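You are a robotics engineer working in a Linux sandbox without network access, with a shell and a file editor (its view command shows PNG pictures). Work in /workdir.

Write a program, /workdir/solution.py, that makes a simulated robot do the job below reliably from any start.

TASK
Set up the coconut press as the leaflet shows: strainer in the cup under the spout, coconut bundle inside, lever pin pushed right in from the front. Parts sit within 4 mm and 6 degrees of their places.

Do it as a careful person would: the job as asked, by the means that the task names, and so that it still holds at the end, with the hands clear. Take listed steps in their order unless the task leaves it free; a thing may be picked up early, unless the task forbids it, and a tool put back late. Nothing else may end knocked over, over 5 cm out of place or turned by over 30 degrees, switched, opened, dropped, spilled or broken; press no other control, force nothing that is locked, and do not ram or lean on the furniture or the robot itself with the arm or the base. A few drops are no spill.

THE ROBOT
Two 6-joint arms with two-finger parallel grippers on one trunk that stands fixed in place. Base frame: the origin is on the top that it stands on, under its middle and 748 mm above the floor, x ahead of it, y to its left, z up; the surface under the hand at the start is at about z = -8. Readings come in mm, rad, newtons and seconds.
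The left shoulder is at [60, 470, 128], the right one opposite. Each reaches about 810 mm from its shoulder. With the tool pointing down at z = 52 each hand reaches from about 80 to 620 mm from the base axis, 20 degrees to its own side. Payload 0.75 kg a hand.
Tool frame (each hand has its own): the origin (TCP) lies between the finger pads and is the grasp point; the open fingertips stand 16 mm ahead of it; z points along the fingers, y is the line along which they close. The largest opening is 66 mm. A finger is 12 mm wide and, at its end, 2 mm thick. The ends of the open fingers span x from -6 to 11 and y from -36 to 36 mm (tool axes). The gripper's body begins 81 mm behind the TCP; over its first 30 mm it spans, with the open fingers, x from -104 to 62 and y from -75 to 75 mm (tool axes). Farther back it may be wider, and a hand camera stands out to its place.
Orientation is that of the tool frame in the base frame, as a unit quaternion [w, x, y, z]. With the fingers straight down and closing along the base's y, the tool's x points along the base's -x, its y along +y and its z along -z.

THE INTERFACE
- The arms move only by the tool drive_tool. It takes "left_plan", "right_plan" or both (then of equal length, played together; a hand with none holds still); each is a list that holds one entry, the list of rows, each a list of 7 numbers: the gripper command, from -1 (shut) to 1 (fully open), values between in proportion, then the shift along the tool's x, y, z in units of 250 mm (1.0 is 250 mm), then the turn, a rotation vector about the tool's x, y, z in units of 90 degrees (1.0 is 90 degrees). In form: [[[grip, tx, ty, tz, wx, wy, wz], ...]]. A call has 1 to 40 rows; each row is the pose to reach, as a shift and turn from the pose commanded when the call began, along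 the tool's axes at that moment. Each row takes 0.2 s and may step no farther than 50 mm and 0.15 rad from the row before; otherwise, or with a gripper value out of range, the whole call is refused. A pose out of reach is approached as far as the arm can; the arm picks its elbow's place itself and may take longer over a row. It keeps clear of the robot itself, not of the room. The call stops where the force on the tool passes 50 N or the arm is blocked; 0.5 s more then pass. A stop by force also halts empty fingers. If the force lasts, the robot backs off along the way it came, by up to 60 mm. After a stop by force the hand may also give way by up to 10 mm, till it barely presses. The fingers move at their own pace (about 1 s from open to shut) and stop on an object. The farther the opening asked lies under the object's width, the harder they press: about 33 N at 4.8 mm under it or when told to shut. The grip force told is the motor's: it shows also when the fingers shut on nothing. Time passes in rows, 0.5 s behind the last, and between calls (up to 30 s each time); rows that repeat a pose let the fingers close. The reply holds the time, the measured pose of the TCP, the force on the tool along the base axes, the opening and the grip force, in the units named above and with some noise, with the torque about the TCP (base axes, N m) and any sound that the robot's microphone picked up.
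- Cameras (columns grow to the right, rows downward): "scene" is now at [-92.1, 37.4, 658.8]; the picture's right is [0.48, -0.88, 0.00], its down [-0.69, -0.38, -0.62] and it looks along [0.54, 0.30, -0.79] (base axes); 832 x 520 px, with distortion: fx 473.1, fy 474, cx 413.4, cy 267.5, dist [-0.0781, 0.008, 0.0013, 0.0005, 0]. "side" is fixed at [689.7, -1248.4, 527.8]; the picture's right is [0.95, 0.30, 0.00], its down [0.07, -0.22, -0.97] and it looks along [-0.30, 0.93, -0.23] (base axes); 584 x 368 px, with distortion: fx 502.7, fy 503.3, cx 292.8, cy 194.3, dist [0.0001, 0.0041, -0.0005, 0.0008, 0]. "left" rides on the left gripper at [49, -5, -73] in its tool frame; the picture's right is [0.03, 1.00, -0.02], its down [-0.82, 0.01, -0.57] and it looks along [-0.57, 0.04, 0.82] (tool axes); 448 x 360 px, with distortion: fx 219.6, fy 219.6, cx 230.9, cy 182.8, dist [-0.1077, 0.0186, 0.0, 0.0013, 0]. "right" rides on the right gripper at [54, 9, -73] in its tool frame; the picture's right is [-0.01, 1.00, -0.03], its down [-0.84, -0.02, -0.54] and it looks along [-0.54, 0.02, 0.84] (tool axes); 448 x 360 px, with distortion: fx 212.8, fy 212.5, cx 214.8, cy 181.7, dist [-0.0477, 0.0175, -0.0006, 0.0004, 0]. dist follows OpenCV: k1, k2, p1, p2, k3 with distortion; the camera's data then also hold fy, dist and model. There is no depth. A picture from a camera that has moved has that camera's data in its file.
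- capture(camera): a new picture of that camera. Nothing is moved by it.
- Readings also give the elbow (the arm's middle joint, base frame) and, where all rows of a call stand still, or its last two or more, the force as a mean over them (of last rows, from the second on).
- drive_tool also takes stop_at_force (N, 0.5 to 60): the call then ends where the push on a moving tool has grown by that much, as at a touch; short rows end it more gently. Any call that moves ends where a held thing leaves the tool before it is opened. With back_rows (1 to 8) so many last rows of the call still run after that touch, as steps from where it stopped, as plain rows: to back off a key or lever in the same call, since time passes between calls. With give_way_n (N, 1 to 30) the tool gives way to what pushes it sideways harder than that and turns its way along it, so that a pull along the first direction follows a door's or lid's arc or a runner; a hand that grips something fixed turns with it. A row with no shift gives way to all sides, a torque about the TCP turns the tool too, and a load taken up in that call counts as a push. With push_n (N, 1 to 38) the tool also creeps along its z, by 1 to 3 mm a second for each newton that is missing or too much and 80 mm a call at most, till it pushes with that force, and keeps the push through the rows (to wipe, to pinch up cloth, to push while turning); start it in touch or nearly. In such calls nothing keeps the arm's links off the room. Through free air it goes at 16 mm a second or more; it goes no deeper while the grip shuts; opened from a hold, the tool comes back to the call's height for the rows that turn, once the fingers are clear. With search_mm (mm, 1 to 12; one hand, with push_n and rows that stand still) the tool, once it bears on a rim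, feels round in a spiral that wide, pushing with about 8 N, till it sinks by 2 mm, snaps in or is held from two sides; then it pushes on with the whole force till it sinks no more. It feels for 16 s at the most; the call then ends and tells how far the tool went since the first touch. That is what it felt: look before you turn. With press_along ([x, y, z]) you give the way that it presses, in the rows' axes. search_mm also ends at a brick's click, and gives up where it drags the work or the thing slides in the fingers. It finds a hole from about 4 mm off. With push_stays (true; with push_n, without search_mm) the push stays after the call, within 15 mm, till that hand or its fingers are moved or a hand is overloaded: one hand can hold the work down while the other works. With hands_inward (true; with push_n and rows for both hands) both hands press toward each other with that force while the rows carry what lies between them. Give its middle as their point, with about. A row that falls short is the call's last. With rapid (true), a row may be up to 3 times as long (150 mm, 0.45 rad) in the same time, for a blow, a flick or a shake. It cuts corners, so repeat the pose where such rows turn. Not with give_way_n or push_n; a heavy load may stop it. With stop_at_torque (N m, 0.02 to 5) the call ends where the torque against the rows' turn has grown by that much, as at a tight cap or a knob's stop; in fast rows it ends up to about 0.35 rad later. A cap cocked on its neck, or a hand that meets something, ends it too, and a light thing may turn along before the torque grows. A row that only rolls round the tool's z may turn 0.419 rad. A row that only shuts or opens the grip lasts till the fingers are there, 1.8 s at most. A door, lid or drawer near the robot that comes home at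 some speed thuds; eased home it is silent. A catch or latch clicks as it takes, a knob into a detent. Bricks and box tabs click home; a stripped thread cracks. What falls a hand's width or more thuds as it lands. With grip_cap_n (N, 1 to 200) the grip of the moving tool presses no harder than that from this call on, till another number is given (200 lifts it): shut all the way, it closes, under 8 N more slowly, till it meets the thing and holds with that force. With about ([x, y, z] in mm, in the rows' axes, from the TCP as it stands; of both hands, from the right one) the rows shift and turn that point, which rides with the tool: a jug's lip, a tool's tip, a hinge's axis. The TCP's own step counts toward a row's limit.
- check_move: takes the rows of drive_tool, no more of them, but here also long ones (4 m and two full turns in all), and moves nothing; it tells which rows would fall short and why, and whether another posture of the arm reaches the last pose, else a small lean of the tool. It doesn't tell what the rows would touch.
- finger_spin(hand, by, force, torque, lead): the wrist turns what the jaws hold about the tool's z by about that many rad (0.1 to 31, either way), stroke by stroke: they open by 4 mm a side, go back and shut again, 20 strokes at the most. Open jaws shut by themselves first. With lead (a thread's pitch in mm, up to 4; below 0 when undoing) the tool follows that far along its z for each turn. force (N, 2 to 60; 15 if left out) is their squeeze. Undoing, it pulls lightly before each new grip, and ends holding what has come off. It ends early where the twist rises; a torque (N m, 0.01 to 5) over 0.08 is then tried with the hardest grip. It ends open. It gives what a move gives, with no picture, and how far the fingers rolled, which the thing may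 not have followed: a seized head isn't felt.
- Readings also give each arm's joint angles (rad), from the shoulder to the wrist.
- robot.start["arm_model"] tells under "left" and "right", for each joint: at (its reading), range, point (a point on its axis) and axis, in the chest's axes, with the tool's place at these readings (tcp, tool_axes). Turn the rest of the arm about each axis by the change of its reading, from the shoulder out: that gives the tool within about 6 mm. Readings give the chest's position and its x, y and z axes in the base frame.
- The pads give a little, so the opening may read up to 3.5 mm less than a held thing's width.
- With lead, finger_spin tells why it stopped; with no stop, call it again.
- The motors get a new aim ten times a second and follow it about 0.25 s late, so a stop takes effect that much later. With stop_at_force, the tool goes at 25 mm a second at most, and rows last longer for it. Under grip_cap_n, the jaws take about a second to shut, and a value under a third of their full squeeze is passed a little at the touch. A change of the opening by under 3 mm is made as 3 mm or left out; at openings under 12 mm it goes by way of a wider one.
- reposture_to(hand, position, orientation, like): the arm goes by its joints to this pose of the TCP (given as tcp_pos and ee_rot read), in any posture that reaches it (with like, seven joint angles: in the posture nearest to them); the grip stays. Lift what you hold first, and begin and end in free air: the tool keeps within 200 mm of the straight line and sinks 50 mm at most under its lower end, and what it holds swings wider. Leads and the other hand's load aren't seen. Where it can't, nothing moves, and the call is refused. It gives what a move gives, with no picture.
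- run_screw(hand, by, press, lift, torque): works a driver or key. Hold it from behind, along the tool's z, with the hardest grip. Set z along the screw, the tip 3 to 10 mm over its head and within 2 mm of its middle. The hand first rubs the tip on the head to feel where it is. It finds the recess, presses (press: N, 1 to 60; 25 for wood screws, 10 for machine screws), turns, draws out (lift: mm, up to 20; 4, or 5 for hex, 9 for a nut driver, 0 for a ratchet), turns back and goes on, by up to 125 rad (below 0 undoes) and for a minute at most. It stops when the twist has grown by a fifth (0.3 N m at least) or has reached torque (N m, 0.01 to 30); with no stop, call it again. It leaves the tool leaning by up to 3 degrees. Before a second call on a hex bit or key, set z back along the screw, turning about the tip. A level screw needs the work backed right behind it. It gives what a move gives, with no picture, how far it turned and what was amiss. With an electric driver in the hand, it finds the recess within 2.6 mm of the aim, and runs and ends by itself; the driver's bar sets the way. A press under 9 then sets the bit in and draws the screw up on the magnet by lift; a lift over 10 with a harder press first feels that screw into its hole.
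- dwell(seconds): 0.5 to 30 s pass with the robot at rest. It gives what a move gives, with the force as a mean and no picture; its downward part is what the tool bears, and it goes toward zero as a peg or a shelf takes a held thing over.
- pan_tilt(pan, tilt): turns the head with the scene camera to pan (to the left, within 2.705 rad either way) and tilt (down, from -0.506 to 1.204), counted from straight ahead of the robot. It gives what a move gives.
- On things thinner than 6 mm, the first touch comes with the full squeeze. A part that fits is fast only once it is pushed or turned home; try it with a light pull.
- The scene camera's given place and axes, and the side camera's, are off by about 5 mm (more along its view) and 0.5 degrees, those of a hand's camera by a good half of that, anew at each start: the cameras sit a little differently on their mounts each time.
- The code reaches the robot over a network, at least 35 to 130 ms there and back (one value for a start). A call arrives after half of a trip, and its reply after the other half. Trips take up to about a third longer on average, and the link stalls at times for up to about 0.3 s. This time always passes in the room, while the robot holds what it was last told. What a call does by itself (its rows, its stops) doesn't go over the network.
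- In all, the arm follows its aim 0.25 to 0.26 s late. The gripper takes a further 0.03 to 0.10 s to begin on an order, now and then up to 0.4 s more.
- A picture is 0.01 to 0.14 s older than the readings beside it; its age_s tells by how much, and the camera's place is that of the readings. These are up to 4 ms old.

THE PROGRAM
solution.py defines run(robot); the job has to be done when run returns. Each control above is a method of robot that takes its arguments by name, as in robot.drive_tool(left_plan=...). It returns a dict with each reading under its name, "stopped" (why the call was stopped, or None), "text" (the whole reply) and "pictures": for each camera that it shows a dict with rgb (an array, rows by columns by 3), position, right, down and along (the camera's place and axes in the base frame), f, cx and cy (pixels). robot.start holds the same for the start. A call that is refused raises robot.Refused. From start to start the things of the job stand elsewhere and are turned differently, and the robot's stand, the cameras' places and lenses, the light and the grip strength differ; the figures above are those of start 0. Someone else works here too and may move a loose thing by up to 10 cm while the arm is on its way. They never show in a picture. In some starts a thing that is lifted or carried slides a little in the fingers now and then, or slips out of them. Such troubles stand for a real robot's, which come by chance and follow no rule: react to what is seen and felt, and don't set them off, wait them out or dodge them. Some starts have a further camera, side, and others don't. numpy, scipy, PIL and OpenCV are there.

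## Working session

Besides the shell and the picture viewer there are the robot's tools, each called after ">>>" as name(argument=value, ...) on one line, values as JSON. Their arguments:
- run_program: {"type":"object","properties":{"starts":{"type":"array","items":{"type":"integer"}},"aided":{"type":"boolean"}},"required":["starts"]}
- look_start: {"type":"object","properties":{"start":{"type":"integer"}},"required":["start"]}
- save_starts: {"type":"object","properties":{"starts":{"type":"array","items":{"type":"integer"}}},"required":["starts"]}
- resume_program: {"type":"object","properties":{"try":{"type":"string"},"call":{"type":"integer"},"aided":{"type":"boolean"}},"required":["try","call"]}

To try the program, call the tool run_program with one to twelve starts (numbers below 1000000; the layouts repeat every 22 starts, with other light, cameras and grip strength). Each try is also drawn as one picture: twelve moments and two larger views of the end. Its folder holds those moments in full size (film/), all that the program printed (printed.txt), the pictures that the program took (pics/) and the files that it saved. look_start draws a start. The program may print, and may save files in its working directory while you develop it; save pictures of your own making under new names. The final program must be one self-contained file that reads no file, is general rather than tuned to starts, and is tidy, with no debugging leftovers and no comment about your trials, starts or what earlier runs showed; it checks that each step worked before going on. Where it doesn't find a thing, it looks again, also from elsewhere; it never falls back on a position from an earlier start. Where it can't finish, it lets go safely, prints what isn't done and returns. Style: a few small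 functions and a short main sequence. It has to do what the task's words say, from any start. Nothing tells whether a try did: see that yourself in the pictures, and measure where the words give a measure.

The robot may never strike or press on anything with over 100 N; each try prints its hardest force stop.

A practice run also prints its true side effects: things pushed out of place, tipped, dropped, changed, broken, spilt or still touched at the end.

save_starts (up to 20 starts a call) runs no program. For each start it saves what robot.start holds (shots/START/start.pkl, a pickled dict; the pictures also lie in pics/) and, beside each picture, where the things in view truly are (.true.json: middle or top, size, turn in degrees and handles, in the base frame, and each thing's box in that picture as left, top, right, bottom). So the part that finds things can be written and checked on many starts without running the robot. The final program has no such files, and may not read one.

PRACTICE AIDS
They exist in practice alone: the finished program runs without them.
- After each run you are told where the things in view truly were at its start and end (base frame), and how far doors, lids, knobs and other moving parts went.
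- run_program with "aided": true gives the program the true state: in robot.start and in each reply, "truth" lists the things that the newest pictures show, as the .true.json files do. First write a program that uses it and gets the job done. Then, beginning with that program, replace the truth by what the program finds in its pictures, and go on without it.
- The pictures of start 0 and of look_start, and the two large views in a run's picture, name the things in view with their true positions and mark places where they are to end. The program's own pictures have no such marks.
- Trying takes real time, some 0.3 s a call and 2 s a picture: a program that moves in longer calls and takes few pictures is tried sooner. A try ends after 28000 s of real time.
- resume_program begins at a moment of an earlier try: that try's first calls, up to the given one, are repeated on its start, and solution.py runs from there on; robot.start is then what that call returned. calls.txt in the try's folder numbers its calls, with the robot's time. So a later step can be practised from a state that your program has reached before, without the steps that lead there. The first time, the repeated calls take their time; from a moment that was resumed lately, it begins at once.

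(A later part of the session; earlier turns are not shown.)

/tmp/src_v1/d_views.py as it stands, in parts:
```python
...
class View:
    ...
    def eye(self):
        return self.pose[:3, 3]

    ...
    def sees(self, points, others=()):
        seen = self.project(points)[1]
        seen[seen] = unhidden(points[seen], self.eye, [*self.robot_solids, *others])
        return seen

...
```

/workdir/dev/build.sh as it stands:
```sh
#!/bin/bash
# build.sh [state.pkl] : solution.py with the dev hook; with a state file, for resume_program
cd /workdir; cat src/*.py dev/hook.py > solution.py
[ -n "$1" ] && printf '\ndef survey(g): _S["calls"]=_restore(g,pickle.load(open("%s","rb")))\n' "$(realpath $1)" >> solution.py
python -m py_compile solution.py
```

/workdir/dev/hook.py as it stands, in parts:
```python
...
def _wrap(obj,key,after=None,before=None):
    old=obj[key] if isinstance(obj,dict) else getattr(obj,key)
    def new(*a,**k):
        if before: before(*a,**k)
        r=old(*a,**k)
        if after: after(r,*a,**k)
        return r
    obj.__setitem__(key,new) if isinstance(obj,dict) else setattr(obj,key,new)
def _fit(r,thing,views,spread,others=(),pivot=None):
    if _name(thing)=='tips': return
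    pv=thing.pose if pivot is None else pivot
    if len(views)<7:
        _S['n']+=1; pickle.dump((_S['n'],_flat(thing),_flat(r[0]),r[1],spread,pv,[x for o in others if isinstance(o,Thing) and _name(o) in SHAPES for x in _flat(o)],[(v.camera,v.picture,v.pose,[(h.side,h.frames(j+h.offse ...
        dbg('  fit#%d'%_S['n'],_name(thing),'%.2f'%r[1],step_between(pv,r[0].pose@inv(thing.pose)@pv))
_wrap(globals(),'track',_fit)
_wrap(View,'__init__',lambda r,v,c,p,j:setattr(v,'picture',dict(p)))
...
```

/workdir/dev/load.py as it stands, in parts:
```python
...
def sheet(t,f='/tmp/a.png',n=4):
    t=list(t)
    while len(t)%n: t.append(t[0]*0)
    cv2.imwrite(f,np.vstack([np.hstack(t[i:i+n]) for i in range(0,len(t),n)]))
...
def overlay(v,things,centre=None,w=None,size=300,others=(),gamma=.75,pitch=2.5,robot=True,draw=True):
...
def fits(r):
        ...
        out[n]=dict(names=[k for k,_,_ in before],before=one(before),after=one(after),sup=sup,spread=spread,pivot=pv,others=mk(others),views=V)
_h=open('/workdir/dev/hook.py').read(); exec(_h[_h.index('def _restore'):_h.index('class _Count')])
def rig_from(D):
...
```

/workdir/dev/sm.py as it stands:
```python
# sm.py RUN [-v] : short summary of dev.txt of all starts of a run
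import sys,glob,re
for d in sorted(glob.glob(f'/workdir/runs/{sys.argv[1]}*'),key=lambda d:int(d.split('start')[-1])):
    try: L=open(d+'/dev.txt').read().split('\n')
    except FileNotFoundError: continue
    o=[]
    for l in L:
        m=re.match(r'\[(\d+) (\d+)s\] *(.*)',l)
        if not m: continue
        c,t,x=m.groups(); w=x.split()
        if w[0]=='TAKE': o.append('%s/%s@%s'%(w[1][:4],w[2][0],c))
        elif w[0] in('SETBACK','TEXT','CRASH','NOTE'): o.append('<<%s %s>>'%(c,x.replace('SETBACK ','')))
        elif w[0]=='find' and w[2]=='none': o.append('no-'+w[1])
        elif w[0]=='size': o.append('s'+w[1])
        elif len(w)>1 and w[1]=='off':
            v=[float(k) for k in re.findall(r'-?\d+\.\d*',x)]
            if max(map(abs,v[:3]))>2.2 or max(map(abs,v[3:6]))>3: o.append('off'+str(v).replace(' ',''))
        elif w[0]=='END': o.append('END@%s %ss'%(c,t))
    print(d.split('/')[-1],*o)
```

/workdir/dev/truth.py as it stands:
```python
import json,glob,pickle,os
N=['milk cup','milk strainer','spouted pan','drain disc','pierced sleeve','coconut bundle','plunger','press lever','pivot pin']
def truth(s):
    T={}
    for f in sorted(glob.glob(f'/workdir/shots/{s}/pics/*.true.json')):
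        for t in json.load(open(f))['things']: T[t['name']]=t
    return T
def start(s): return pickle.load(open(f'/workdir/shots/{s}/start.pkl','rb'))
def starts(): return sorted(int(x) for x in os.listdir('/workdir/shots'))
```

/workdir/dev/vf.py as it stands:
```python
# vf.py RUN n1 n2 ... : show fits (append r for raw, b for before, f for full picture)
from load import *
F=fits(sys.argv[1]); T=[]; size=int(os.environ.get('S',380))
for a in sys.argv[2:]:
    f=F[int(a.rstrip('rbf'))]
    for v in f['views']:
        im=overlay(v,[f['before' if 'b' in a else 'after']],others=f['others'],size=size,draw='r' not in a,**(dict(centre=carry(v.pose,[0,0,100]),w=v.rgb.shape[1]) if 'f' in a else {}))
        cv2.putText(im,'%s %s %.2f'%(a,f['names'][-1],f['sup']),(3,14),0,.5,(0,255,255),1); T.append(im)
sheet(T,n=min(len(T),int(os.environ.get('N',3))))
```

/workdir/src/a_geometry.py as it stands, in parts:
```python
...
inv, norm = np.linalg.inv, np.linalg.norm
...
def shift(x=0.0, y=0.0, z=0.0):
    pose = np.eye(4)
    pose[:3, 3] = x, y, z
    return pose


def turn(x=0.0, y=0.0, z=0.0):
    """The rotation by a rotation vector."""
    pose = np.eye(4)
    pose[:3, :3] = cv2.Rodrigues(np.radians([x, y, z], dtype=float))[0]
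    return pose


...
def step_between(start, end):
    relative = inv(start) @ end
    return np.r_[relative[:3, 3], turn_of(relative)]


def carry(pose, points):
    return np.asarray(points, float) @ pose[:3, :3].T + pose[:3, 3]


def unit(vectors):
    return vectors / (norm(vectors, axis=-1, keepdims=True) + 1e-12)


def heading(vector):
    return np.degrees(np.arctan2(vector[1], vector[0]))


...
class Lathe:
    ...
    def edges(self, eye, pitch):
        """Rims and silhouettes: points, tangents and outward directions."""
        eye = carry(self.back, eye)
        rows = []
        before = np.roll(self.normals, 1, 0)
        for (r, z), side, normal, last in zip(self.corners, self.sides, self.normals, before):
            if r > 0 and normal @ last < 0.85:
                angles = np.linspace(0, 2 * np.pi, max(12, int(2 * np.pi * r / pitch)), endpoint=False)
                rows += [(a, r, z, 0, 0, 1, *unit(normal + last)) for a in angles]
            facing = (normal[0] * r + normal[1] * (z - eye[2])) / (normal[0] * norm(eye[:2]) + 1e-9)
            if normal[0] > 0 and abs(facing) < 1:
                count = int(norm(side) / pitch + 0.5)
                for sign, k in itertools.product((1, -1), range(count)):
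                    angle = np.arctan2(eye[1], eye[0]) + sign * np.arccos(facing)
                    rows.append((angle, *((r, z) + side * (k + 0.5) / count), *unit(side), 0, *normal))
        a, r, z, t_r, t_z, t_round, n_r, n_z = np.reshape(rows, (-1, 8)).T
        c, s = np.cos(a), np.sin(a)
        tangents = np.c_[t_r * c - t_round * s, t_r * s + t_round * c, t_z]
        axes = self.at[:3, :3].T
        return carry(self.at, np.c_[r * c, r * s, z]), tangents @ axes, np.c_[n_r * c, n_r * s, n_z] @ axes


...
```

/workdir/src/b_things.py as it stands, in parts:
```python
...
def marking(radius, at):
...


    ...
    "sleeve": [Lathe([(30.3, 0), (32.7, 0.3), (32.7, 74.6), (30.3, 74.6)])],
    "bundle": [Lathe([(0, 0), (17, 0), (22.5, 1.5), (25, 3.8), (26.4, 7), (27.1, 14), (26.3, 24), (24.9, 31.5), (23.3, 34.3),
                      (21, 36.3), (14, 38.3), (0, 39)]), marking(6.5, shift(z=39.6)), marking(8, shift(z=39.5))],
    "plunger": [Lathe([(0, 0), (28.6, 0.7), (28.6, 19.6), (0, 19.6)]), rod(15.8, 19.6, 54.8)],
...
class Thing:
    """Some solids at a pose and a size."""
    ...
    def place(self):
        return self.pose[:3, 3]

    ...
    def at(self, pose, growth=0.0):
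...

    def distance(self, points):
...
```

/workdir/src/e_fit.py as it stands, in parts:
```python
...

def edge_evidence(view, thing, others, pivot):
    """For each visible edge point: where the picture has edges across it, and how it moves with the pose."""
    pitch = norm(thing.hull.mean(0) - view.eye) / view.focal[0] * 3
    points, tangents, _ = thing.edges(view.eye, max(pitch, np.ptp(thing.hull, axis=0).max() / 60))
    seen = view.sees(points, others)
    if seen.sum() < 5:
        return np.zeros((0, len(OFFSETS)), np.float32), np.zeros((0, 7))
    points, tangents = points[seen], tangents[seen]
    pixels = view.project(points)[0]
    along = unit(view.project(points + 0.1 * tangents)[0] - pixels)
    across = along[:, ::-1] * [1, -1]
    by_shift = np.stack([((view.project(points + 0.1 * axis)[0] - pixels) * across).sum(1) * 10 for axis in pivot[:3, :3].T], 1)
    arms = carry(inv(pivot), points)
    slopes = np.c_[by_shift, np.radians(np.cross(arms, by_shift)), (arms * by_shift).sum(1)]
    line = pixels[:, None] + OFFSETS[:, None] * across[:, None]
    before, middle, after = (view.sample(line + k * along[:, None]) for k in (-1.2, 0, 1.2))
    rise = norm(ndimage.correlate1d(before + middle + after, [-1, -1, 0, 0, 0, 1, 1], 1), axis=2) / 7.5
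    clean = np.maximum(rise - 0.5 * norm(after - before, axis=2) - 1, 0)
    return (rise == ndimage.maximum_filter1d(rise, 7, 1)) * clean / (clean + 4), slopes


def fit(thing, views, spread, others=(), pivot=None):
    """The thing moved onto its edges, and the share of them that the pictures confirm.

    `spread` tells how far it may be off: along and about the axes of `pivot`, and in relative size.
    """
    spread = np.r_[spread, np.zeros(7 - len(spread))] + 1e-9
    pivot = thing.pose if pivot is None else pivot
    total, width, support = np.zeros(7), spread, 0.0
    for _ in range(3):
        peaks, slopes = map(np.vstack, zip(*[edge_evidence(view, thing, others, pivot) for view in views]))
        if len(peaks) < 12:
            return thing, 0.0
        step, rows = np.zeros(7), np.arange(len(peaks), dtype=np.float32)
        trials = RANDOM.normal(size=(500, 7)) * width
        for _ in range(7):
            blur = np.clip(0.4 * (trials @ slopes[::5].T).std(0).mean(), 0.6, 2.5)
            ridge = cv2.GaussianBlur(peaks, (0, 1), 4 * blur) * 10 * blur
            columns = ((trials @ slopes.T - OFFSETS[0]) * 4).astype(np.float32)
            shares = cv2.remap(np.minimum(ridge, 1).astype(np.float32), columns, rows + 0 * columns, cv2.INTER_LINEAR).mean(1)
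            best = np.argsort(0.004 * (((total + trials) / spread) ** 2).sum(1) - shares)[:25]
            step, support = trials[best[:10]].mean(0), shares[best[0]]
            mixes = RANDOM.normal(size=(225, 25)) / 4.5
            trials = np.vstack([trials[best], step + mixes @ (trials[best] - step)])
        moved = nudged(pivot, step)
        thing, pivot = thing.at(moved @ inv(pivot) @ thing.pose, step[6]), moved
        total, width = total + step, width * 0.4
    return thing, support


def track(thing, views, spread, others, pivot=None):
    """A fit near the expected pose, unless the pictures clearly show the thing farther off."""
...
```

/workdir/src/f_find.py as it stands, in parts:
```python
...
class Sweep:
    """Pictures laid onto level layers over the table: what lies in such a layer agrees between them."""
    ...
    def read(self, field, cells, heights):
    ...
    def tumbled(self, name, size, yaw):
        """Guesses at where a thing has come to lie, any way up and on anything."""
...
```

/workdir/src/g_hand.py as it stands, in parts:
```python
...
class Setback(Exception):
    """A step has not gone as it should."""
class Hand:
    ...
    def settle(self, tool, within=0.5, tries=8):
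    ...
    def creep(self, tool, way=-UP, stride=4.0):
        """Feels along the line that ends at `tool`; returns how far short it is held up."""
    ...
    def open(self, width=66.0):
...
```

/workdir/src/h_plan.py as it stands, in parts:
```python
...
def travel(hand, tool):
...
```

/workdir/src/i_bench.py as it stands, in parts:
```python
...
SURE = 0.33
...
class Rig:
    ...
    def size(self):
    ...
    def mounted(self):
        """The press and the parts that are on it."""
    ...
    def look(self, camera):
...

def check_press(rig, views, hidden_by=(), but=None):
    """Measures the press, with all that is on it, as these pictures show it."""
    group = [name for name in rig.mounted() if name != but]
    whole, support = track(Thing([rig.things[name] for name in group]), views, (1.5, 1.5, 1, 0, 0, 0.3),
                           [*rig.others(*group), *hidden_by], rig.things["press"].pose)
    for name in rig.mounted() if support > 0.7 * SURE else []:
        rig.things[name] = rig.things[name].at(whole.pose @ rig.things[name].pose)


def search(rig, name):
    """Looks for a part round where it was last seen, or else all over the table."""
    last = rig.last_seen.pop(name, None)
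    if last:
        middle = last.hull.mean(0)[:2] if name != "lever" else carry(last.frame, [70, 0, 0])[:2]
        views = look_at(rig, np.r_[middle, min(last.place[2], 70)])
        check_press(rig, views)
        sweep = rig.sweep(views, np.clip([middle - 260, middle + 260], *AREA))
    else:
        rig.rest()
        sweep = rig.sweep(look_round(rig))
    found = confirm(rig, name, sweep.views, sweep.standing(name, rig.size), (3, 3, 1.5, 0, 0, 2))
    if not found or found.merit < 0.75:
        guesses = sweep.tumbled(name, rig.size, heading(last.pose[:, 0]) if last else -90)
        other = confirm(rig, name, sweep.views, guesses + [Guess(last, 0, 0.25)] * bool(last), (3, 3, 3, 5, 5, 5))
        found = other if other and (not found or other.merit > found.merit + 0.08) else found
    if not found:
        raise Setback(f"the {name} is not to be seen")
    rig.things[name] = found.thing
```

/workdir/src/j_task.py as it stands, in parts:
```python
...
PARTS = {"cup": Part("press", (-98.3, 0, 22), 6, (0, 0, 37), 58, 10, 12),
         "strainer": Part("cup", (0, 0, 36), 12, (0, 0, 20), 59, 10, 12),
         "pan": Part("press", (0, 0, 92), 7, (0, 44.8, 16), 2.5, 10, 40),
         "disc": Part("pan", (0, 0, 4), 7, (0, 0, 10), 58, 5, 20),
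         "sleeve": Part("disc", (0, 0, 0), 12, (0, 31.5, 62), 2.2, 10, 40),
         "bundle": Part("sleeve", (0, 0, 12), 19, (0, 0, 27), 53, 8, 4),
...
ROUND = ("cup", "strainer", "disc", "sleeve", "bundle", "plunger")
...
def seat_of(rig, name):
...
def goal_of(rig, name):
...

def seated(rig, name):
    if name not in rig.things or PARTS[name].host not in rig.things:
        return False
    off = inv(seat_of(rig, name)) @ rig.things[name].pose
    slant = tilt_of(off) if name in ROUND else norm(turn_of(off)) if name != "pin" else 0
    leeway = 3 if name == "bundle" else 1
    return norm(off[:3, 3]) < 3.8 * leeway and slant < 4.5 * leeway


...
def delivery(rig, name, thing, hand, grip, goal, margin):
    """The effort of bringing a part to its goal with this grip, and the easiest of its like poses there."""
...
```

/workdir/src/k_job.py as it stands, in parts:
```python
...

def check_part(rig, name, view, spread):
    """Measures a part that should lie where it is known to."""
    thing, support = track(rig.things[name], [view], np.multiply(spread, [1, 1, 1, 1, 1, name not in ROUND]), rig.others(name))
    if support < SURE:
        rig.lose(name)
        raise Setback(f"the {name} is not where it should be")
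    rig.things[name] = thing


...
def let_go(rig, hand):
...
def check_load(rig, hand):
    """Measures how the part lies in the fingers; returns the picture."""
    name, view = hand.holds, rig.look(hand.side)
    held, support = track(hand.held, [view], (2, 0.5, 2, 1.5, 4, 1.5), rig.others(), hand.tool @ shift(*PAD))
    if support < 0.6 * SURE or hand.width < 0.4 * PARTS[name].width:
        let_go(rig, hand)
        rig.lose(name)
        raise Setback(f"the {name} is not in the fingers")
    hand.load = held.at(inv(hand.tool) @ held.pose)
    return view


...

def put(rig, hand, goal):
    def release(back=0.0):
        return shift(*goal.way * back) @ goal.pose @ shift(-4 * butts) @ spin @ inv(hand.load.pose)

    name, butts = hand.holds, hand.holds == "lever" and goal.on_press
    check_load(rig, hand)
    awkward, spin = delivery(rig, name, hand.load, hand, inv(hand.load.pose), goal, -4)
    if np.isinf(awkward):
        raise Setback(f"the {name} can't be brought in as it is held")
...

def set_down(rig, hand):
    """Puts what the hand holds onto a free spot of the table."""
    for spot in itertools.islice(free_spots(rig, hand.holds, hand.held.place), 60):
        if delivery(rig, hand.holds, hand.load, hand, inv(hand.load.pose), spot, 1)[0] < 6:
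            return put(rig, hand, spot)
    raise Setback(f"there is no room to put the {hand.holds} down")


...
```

>>> run_program(starts=[3])

```text
start 3: the program ran to its end; ended at 643 s after 441 calls; force stops 0; side effects: press ram is still touched; picture: runs/017_start3/film.png
truly, at the start (base frame, mm): milk cup middle [122.0, 306.0, 24.0], turned -101.0 degrees; milk strainer middle [263.0, 414.0, 11.0], turned -76.0 degrees; spouted pan middle [360.0, 432.0, 10.0], turned -91.0 degrees; drain disc middle [367.0, 559.0, 5.0], turned -30.0 degrees; pierced sleeve middle [496.0, 414.0, 38.0], turned -147.0 degrees; coconut bundle middle [306.0, -78.0, 20.0], turned -101.0 degrees; plunger middle [83.0, 82.0, 28.0], turned -122.0 degrees; press lever middle [255.0, 187.0, 14.0], turned -97.0 degrees; pivot pin middle [373.0, -21.0, 9.0], turned -95.0 degrees; clamp plate middle [364.0, -486.0, 14.0], turned -115.0 degrees; plate rest middle [364.0, -486.0, 5.0], turned -115.0 degrees; powder drawer middle [252.0, -344.0, 22.0], turned -124.0 degrees; picture leaflet middle [546.0, -540.0, 137.0], turned -96.0 degrees; copper hopper middle [402.0, -266.0, 26.0], turned -91.0 degrees; wing nut middle [291.0, -246.0, 9.0], turned -145.0 degrees; spacer middle [169.0, -272.0, 13.0], turned -41.0 degrees
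truly, at the end (base frame, mm): milk cup middle [347.0, 269.0, 47.0], turned -76.0 degrees; milk strainer middle [347.0, 269.0, 72.0], turned -128.0 degrees; spouted pan middle [337.0, 189.0, 107.0], turned -93.0 degrees; drain disc middle [336.0, 168.0, 106.0], turned -78.0 degrees; pierced sleeve middle [336.0, 169.0, 139.0], turned -145.0 degrees; coconut bundle middle [335.0, 168.0, 133.0], turned 109.0 degrees; plunger middle [233.0, 635.0, 265.0], turned -78.0 degrees; press lever middle [255.0, 187.0, 14.0], turned -97.0 degrees; pivot pin middle [373.0, -21.0, 9.0], turned -95.0 degrees; clamp plate middle [364.0, -486.0, 14.0], turned -115.0 degrees; plate rest middle [364.0, -486.0, 5.0], turned -115.0 degrees; woven tray middle [252.0, 779.0, 11.0], turned -96.0 degrees; powder drawer middle [252.0, -344.0, 22.0], turned -124.0 degrees; picture leaflet middle [546.0, -540.0, 137.0], turned -96.0 degrees; drip plate middle [454.0, 701.0, 7.0], turned -129.0 degrees; spacer middle [169.0, -272.0, 13.0], turned -41.0 degrees
```

```bash
cd /workdir; python dev/sm.py 017
```

```text
017_start3 s1.048 cup/l@35 stra/l@75 pan/l@114 off[0.8,-0.6,2.6,-0.5,-0.4,-0.0] disc/l@152 slee/l@186 bund/l@219 plun/l@271 <<304 the plunger is held up 26 mm short of its place>> <<320 the plunger is held up 24 mm short of its place>> <<343 the plunger is held up 25 mm short of its place>> <<366 the plunger is held up 24 mm short of its place>> <<382 the plunger is held up 24 mm short of its place>> <<403 the plunger is held up 25 mm short of its place>> <<420 the plunger is held up 27 mm short of its place>> <<439 the plunger is held up 27 mm short of its place>> END@441 87s
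```

```bash
cd /workdir; grep -A26 "TAKE plunger" runs/017_start3/dev.txt | cut -c1-190; grep -A12 "TAKE cup" runs/017_start3/dev.txt | cut -c1-120
```

```text
[271 66s] TAKE plunger left effort 2.0 seat tilt 0 [-86.  15. 106.   0.  60. -86.]
[274 66s]   fit#55 plunger 0.56 [-0.8  0.7  1.3 -0.   0.  -0. ]
[278 66s]   settle 2 [-0.6 -0.   1.1]
[279 66s]   fit#56 plunger 0.56 [-0.2  0.4 -0.   0.  -0.  -0. ]
[283 66s]   creep 0.1 18,11,-13 10,14,-12 -8,-9,-2 11,-1,1 F [ 0. -2.  3.]
[284 66s]   shut 32.5 21.6
[286 67s]   fit#57 plunger 0.53 [-0.8 -0.1 -1.3 -0.4  0.6  0. ]
[289 69s]   fit#58 plunger 0.59 [ 0.3 -0.2  0.8  0.7 -0.1 -0. ]
[289 69s]   fit#59 whole 0.43 [ 1.6  1.2  0.8 -0.   0.   0. ]
[290 69s]   settle 1 [-0.2 -0.6 -2.2]
[291 69s]   fit#60 plunger 0.58 [ 0.1 -0.  -0.1  0.  -0.1  0.1]
[291 70s]   fit#61 whole 0.42 [-0.1 -0.2 -0.4 -0.  -0.  -0. ]
[295 70s]   settle 4 [-0.2 -0.  -0.5]
[300 70s]   creep 25.7 -2,-0,24 -3,1,40 1,-4,34 4,-7,42 -3,-5,40 F [-4.  4. 13.]
[304 70s]   creep 0.3 4,-3,-19 6,1,-13 -0,1,-8 -2,3,-3 F [-3.  5. -6.]
[304 70s] SETBACK the plunger is held up 26 mm short of its place
[305 70s]   fit#62 plunger 0.59 [-0.2  0.   0.1  0.4  1.   0.2]
[307 71s]   fit#63 plunger 0.60 [ 0.1 -0.  -0.1  0.   0.1 -0.2]
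[307 71s]   fit#64 whole 0.44 [-0.9  0.5  1.3  0.   0.   0.2]
[308 71s]   settle 1 [ 0.6 -0.8  0.5]
[309 71s]   fit#65 plunger 0.60 [ 0.   0.  -0.  -0.  -0.1 -0.1]
[309 72s]   fit#66 whole 0.42 [-0.4 -0.6 -0.2 -0.  -0.   0.2]
[311 72s]   settle 2 [ 0.2 -0.2 -0.2]
[316 72s]   creep 23.8 2,-2,12 5,-6,34 6,-7,38 -0,1,34 -0,1,40 F [ 0. -2. 18.]
[320 72s]   creep -1.9 1,2,-20 -10,11,-40 -2,2,-6 -3,3,19 F [-5.  7. -6.]
[320 72s] SETBACK the plunger is held up 24 mm short of its place
[321 72s]   fit#67 plunger 0.59 [-0.   0.  -0.   0.4  0.8  0. ]
[35 33s] TAKE cup left effort 1.6 seat tilt 0 [-71. -23. 150.   0.  53.  49.]
[39 34s]   fit#1 cup 0.74 [ 0.9 -1.7 -0.1 -0.   0.  -0. ]
[41 34s]   settle 0 [ 0.5 -0.3  1.1]
[42 34s]   fit#2 cup 0.73 [-0.2  0.   0.3 -0.  -0.   0. ]
[46 34s]   creep 0.4 2,7,-6 3,1,1 -0,-2,-1 4,-2,-8 F [ 0. -1.  4.]
[47 34s]   shut 61.1 12.4
[49 34s]   fit#3 cup 0.72 [-0.6  0.4 -0.4  0.2 -0.6  0.3]
[51 36s]   fit#4 cup 0.68 [ 0.   0.  -0.1 -0.   0.  -0.1]
[51 36s]   fit#5 whole 0.49 [ 0.7  1.3  0.5  0.  -0.   0.1]
[53 36s]   settle 2 [ 0.5  1.  -0.9]
[54 36s]   fit#6 cup 0.70 [ 0.  -0.  -0.   0.1  0.1 -0.2]
[54 37s]   fit#7 whole 0.45 [-0.   0.2 -0.   0.  -0.   0. ]
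[62 37s]   settle 8 [-0.  -1.  -0.3]
```

```bash
cd /workdir/dev && cat > /tmp/p.py <<'E'
from load import *
F=fits('017_start3'); T=[]
for n in (53,59,61):
    f=F[n]; v=f['views'][0]; sl=f['after'].solids[f['names'].index('sleeve')]
    T.append(overlay(v,[f['after']],centre=carry(sl.frame,[0,0,50]),w=230,size=440,others=f['others'],pitch=4))
T.append(overlay(v,[f['after']],centre=carry(v.pose,[0,0,50]),w=448,size=440,others=f['others'],pitch=6))
T.append(overlay(v,[f['after']],centre=carry(sl.frame,[0,0,50]),w=230,size=440,draw=False))
T.append(overlay(v,[F[60]['after']],centre=carry(sl.frame,[0,0,50]),w=230,size=440))
sheet(T,n=3)
E
python - < /tmp/p.py; grep " off " ../runs/017_start3/dev.txt
```

```text
[75 37s] cup off [ 0.1 -0.9  0.3 -0.5 -0.1  0. ]
[114 41s] strainer off [-0.3 -0.6  0.9 -0.4 -0.2 -0.3]
[152 44s] pan off [ 0.8 -0.6  2.6 -0.5 -0.4 -0. ]
[186 48s] disc off [ 0.5  0.2  0.5  0.4 -0.1 -0.1]
[219 52s] sleeve off [ 0.  -1.  -1.5 -0.3 -0.2  0.1]
[271 66s] bundle off [ 0.   0.7  2.  -2.5 -1.2  0. ]
```

View /tmp/a.png

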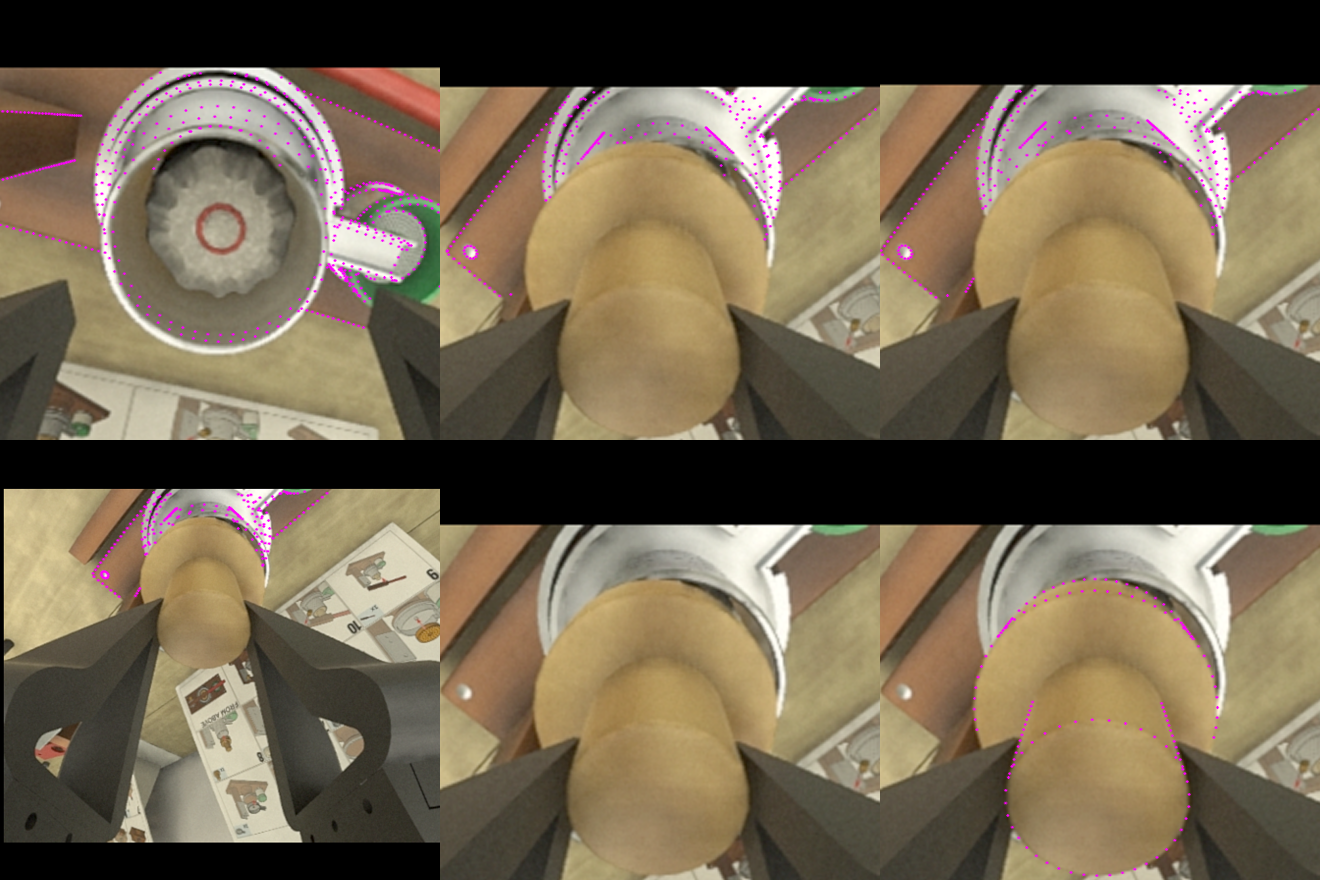

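```bash
cd /workdir && grep -A19 "TAKE bundle" runs/017_start3/dev.txt | cut -c1-150; cd dev; N=4 S=330 python vf.py 017_start3 46 47 50 54
```

```text
[219 53s] TAKE bundle left effort 7.8 seat tilt 12 [-70.  52.  44.  10.  77. 124.]
[223 57s]   fit#46 bundle 0.56 [ 0.1 -2.2  0.7  0.  -0.   0. ]
[233 57s]   settle 8 [-0.4  0.5 -1.8]
[234 57s]   fit#47 bundle 0.53 [-0.3  0.3 -3.2 -0.  -0.  -0. ]
[237 57s]   creep -1.1 -8,3,6 0,10,-58 5,10,-46 F [ 1. -3.  3.]
[238 57s]   shut 53.1 3.5
[240 57s]   fit#48 bundle 0.58 [ 2.5 -1.3 -3.9  0.3  2.9  0.2]
[244 65s]   fit#49 bundle 0.49 [ 0.1  0.   0.7  0.2 -1.1  0. ]
[244 65s]   fit#50 whole 0.56 [ 0.4 -1.2 -0.1  0.   0.  -0. ]
[247 65s]   settle 3 [-0.1  0.3 -1.6]
[248 65s]   fit#51 bundle 0.52 [ 0.6 -0.1  0.9  0.6  3.  -0. ]
[248 65s]   fit#52 whole 0.53 [-0.1  0.  -0.2 -0.  -0.   0. ]
[256 65s]   settle 8 [-0.2  0.3  0.7]
[264 65s]   creep 0.4 -2,6,3 -2,6,13 5,-2,-6 -5,8,-1 5,-2,12 -3,-5,4 3,2,9 0,5,4 F [ 4. -4.  6.]
[268 65s]   creep -0.9 -6,-4,-12 -9,1,-5 -4,-1,9 F [-6.  6. -4.]
[271 66s]   fit#53 whole 0.48 [-0.2 -0.  -0.1 -0.  -0.  -0. ]
[271 66s]   fit#54 bundle 0.64 [ 0.   0.7  2.  -2.5 -1.2  0. ]
[271 66s] bundle off [ 0.   0.7  2.  -2.5 -1.2  0. ]
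[271 66s] TAKE plunger left effort 2.0 seat tilt 0 [-86.  15. 106.   0.  60. -86.]
[274 66s]   fit#55 plunger 0.56 [-0.8  0.7  1.3 -0.   0.  -0. ]
```

View /tmp/a.png

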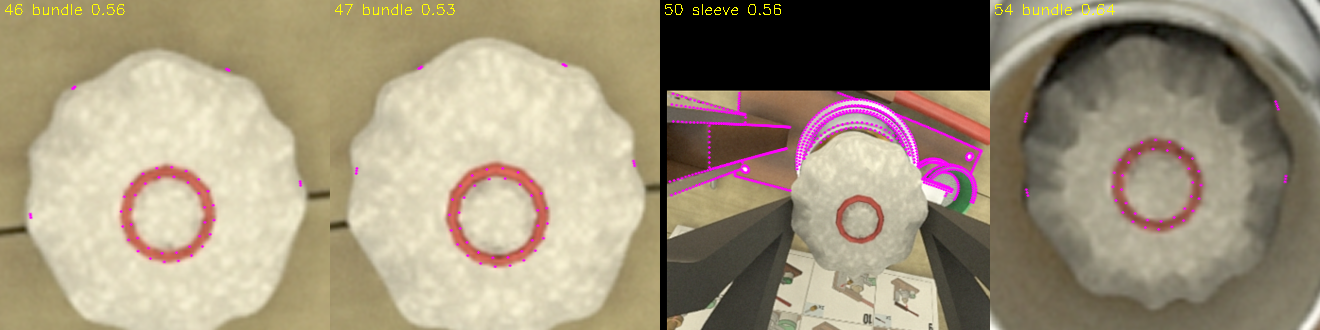

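```bash
cd /workdir
python - <<'E'
p='src/a_geometry.py'; s=open(p).read()
old=s[s.index('            if r > 0 and normal @ last < 0.85:'):s.index('            facing = ')]
s=s.replace(old,'''            if r > 0:
                angles = np.linspace(0, 2 * np.pi, max(12, int(2 * np.pi * r / pitch)), endpoint=False)
                sight = np.c_[eye[0] * np.cos(angles) + eye[1] * np.sin(angles) - r, eye[2] - z + 0 * angles]
                shown = (normal @ last < 0.85) | ((sight @ normal) * (sight @ last) < 0)
                rows += [(a, r, z, 0, 0, 1, *unit(normal + last)) for a in angles[shown]]
''')
open(p,'w').write(s)
p='src/b_things.py'; s=open(p).read()
s=s.replace('marking(6.5, shift(z=39.6)), marking(8, shift(z=39.5))','marking(6.1, shift(z=39.6)), marking(8.4, shift(z=39.5))')
open(p,'w').write(s)
p='src/e_fit.py'; s=open(p).read()
s=s.replace('def edge_evidence(view, thing, others, pivot):','def edge_evidence(view, thing, others, pivot, reach):')
s=s.replace('''np.ptp(thing.hull, axis=0).max() / 60))
    seen = view.sees(points, others)
''','''min(np.ptp(thing.hull, axis=0).max(), reach) / 60))
    seen = view.sees(points, others) & (norm(points - pivot[:3, 3], axis=1) < reach)
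''')
s=s.replace('def fit(thing, views, spread, others=(), pivot=None):','def fit(thing, views, spread, others=(), pivot=None, reach=np.inf):')
s=s.replace('''and in relative size.
''','''and in relative size.
    Only the edges within `reach` of the pivot count.
''')
s=s.replace('edge_evidence(view, thing, others, pivot) for','edge_evidence(view, thing, others, pivot, reach) for')
open(p,'w').write(s)

p='src/i_bench.py'; s=open(p).read()
a=s.index('def check_press'); b=s.index('def search')
s=s[:a]+'''def check_press(rig, views, hidden_by=(), but=None, focus=None):
    """Measures the press, with all that is on it, as these pictures show it; most exactly round `focus`."""
    group = [name for name in rig.mounted() if name != but]
    others = [*rig.others(*group), *hidden_by]
    whole = Thing([rig.things[name] for name in group])
    whole, support = track(whole, views, (1.5, 1.5, 1, 0, 0, 0.3), others, rig.things["press"].pose)
    if focus is not None:
        whole = fit(whole, views, (0.9, 0.9, 0.4), others, shift(*focus), 42)[0]
    for name in rig.mounted() if support > 0.7 * SURE else []:
        rig.things[name] = rig.things[name].at(whole.pose @ rig.things[name].pose)


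'''+s[b:]
open(p,'w').write(s)

p='src/j_task.py'; s=open(p).read()
s=s.replace('''def seated(rig''','''def mouth_of(rig, name):
    """Where the part first meets what it goes into."""
    goal = goal_of(rig, name)
    leading = {"lever": (190, 0, -14), "pin": (58, 0, 0)}.get(name, (0, 0, 0))
    return carry(goal.pose, np.multiply(leading, rig.size)) + goal.depth * goal.way


def seated(rig''')
open(p,'w').write(s)

p='src/k_job.py'; s=open(p).read()
a=s.index('def put('); b=s.index('def set_down')
s=s[:a]+'''def bring_in(rig, hand, goal, spin):
    """Lines the part up by sight and eases it in; where it is held up, it tries again a little to the side."""
    def tool(back=0.0, aside=(0, 0)):
        across = np.cross(goal.pose[:3, 1], goal.way) * aside[0] + goal.pose[:3, 1] * aside[1]
        return shift(*goal.way * back + across) @ goal.pose @ shift(-4 * butts) @ spin @ inv(hand.load.pose)

    name, butts = hand.holds, hand.holds == "lever" and goal.on_press
    travel(hand, tool(goal.depth + 25))
    for gap, aside in [(12, (0, 0))] + [(4, aside) for aside in PECKS]:
        view = check_load(rig, hand)
        if goal.on_press:
            check_press(rig, [view], [hand.held], focus=mouth_of(rig, name))
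            goal = goal_of(rig, name)
        hand.settle(tool(goal.depth + gap, aside), gap / 9)
        if gap < 12:
            if hand.creep(tool(0, aside), -goal.way) < 3.2 or not goal.on_press:
                return butts and hand.creep(shift(*4.5 * goal.pose[:3, 0]) @ tool(), goal.pose[:3, 0], 2)
            hand.creep(tool(goal.depth + gap), goal.way, 9)
    hand.creep(tool(goal.depth + 25), goal.way, 9)
    raise Setback(f"the {name} is held up short of its place")


def put(rig, hand, goal):
    name = hand.holds
    check_load(rig, hand)
    awkward, spin = delivery(rig, name, hand.load, hand, inv(hand.load.pose), goal, -4)
    if np.isinf(awkward):
        raise Setback(f"the {name} can't be brought in as it is held")
    bring_in(rig, hand, goal, spin)
    let_go(rig, hand)
    view = rig.look(hand.side)
    if goal.on_press:
        check_seat(rig, name, view)
    else:
        check_part(rig, name, view, (1.5, 1.5, 1.5, 1.5, 1.5, 1.5))


def check_seat(rig, name, view):
    """Measures a part that was just put in, and what it went onto."""
    if name == "bundle":
        rig.things[name] = rig.things[name].at(seat_of(rig, name))
    check_press(rig, [view], but=name)
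    if PARTS[name].host in ("pan", "sleeve"):
        check_part(rig, PARTS[name].host, view, (1, 1, 0, 0, 0, 0.5))
    check_part(rig, name, view, (1.5, 1.5, 1.5, 1.5, 1.5, 1.5))
    if seated(rig, name) and name not in ("bundle", "lever", "pin"):
        thing = rig.things[name]
        rig.things[name] = thing.at(shift(*thing.place[:2], seat_of(rig, name)[2, 3]) @ turn(z=heading(thing.pose[:, 0])))
        check_part(rig, name, view, (1, 1, 0, 0, 0, 0.5))


'''+s[b:]
s=s.replace('''def check_part(''','''PECKS = [(0, 0), (0, 0), (1.4, 0), (-1.4, 0), (0, 1.4), (0, -1.4)]


def check_part(''')
open(p,'w').write(s)
p='dev/hook.py'; s=open(p).read()
s=s.replace("_wrap(globals(),'track',_fit)","_wrap(globals(),'track',_fit); _wrap(globals(),'fit',lambda r,*a:len(a)==6 and _fit(r,*a[:5]))")
open(p,'w').write(s)
E
cd dev; cat > /tmp/p.py <<'E'
from load import *
T=[]
for r,ns in (('017_start3',(46,47,48,54)),('015',(1,2,7,9))):
  F=fits(r)
  for n in ns:
    f=F[n]; t,s=track(f['before'],f['views'],f['spread'],f['others'],f['pivot']); print(n,'%.2f'%s,step_between(f['pivot'],t.pose@inv(f['before'].pose)@f['pivot'])); T.append(overlay(f['views'][0],[t],size=280,others=f['others']))
sheet(T)
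E
python - < /tmp/p.py; cd ..; dev/build.sh runs/017_start3/state_219.pkl
```

```text
46 0.52 [-0.05 -2.15 -1.01  0.    0.    0.  ]
47 0.51 [-0.01  0.44 -3.67 -0.   -0.    0.  ]
48 0.37 [ 1.3  -0.84 -2.67 -1.38 -0.11 -0.09]
54 0.55 [ 0.12  2.01  1.32 -0.88 -1.51  0.01]
1 0.46 [ 0.58 -1.5   0.64 -0.    0.    0.  ]
2 0.48 [-8.38  1.96  7.49 -0.33 -8.08 -0.66]
7 0.50 [-2.2   0.38  3.36  0.69  0.74 -0.05]
9 0.59 [-1.41  3.48  1.68 -1.85  0.34 -0.04]
```

View /tmp/a.png

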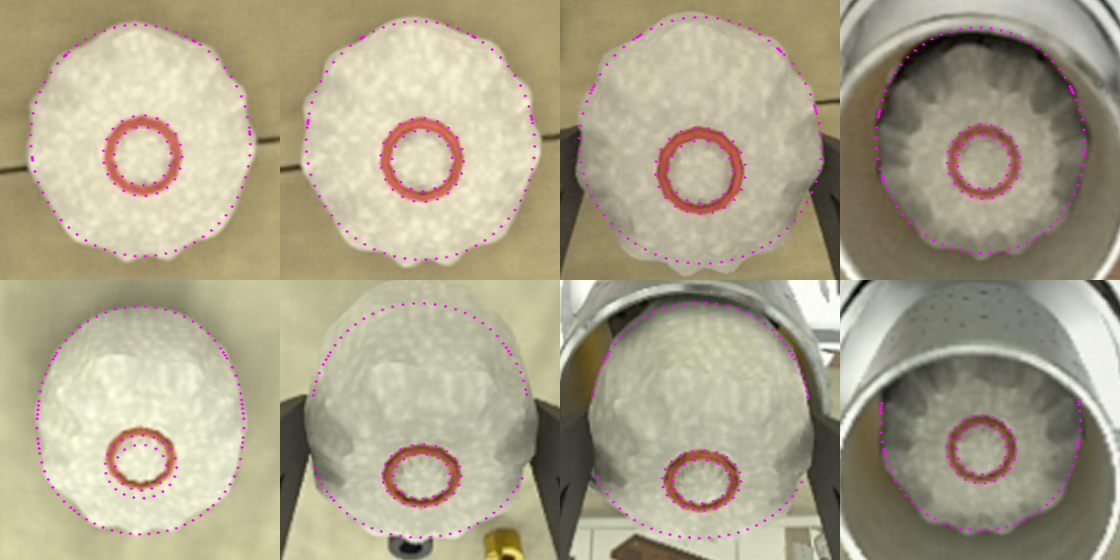

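```bash
cd /workdir && python - <<'E'
p='src/b_things.py'; s=open(p).read()
s=s.replace('''(22.5, 1.5), (25, 3.8), (26.4, 7), (27.1, 14), (26.3, 24), (24.9, 31.5), (23.3, 34.3),
                      (21, 36.3), (14, 38.3), (0, 39)]), marking(6.1, shift(z=39.6)), marking(8.4, shift(z=39.5))''','''(22.7, 1.5), (25.3, 3.8), (26.8, 7), (27.6, 14), (27, 24), (25.6, 31.5), (24, 34.6),
                      (21.5, 36.7), (14, 38.8), (0, 39.5)]), marking(6.1, shift(z=40.3)), marking(8.1, shift(z=40.2))''')
open(p,'w').write(s)
p='src/k_job.py'; s=open(p).read()
s=s.replace('''def check_part(''','''def freedom(name, spread):
    """The bundle is too uneven for one picture to tell its distance."""
    return np.multiply(spread, (1, 1, 0, 0, 0.4, 0) if name == "bundle" else 1)


def check_part(''')
s=s.replace('np.multiply(spread, [1, 1, 1, 1, 1, name not in ROUND])','freedom(name, spread) * [1, 1, 1, 1, 1, name not in ROUND]')
s=s.replace('[view], (2, 0.5, 2, 1.5, 4, 1.5), rig','[view], freedom(name, (2, 0.5, 2, 1.5, 4, 1.5)), rig')
open(p,'w').write(s)
E
dev/build.sh
```

```text
(no output)
```

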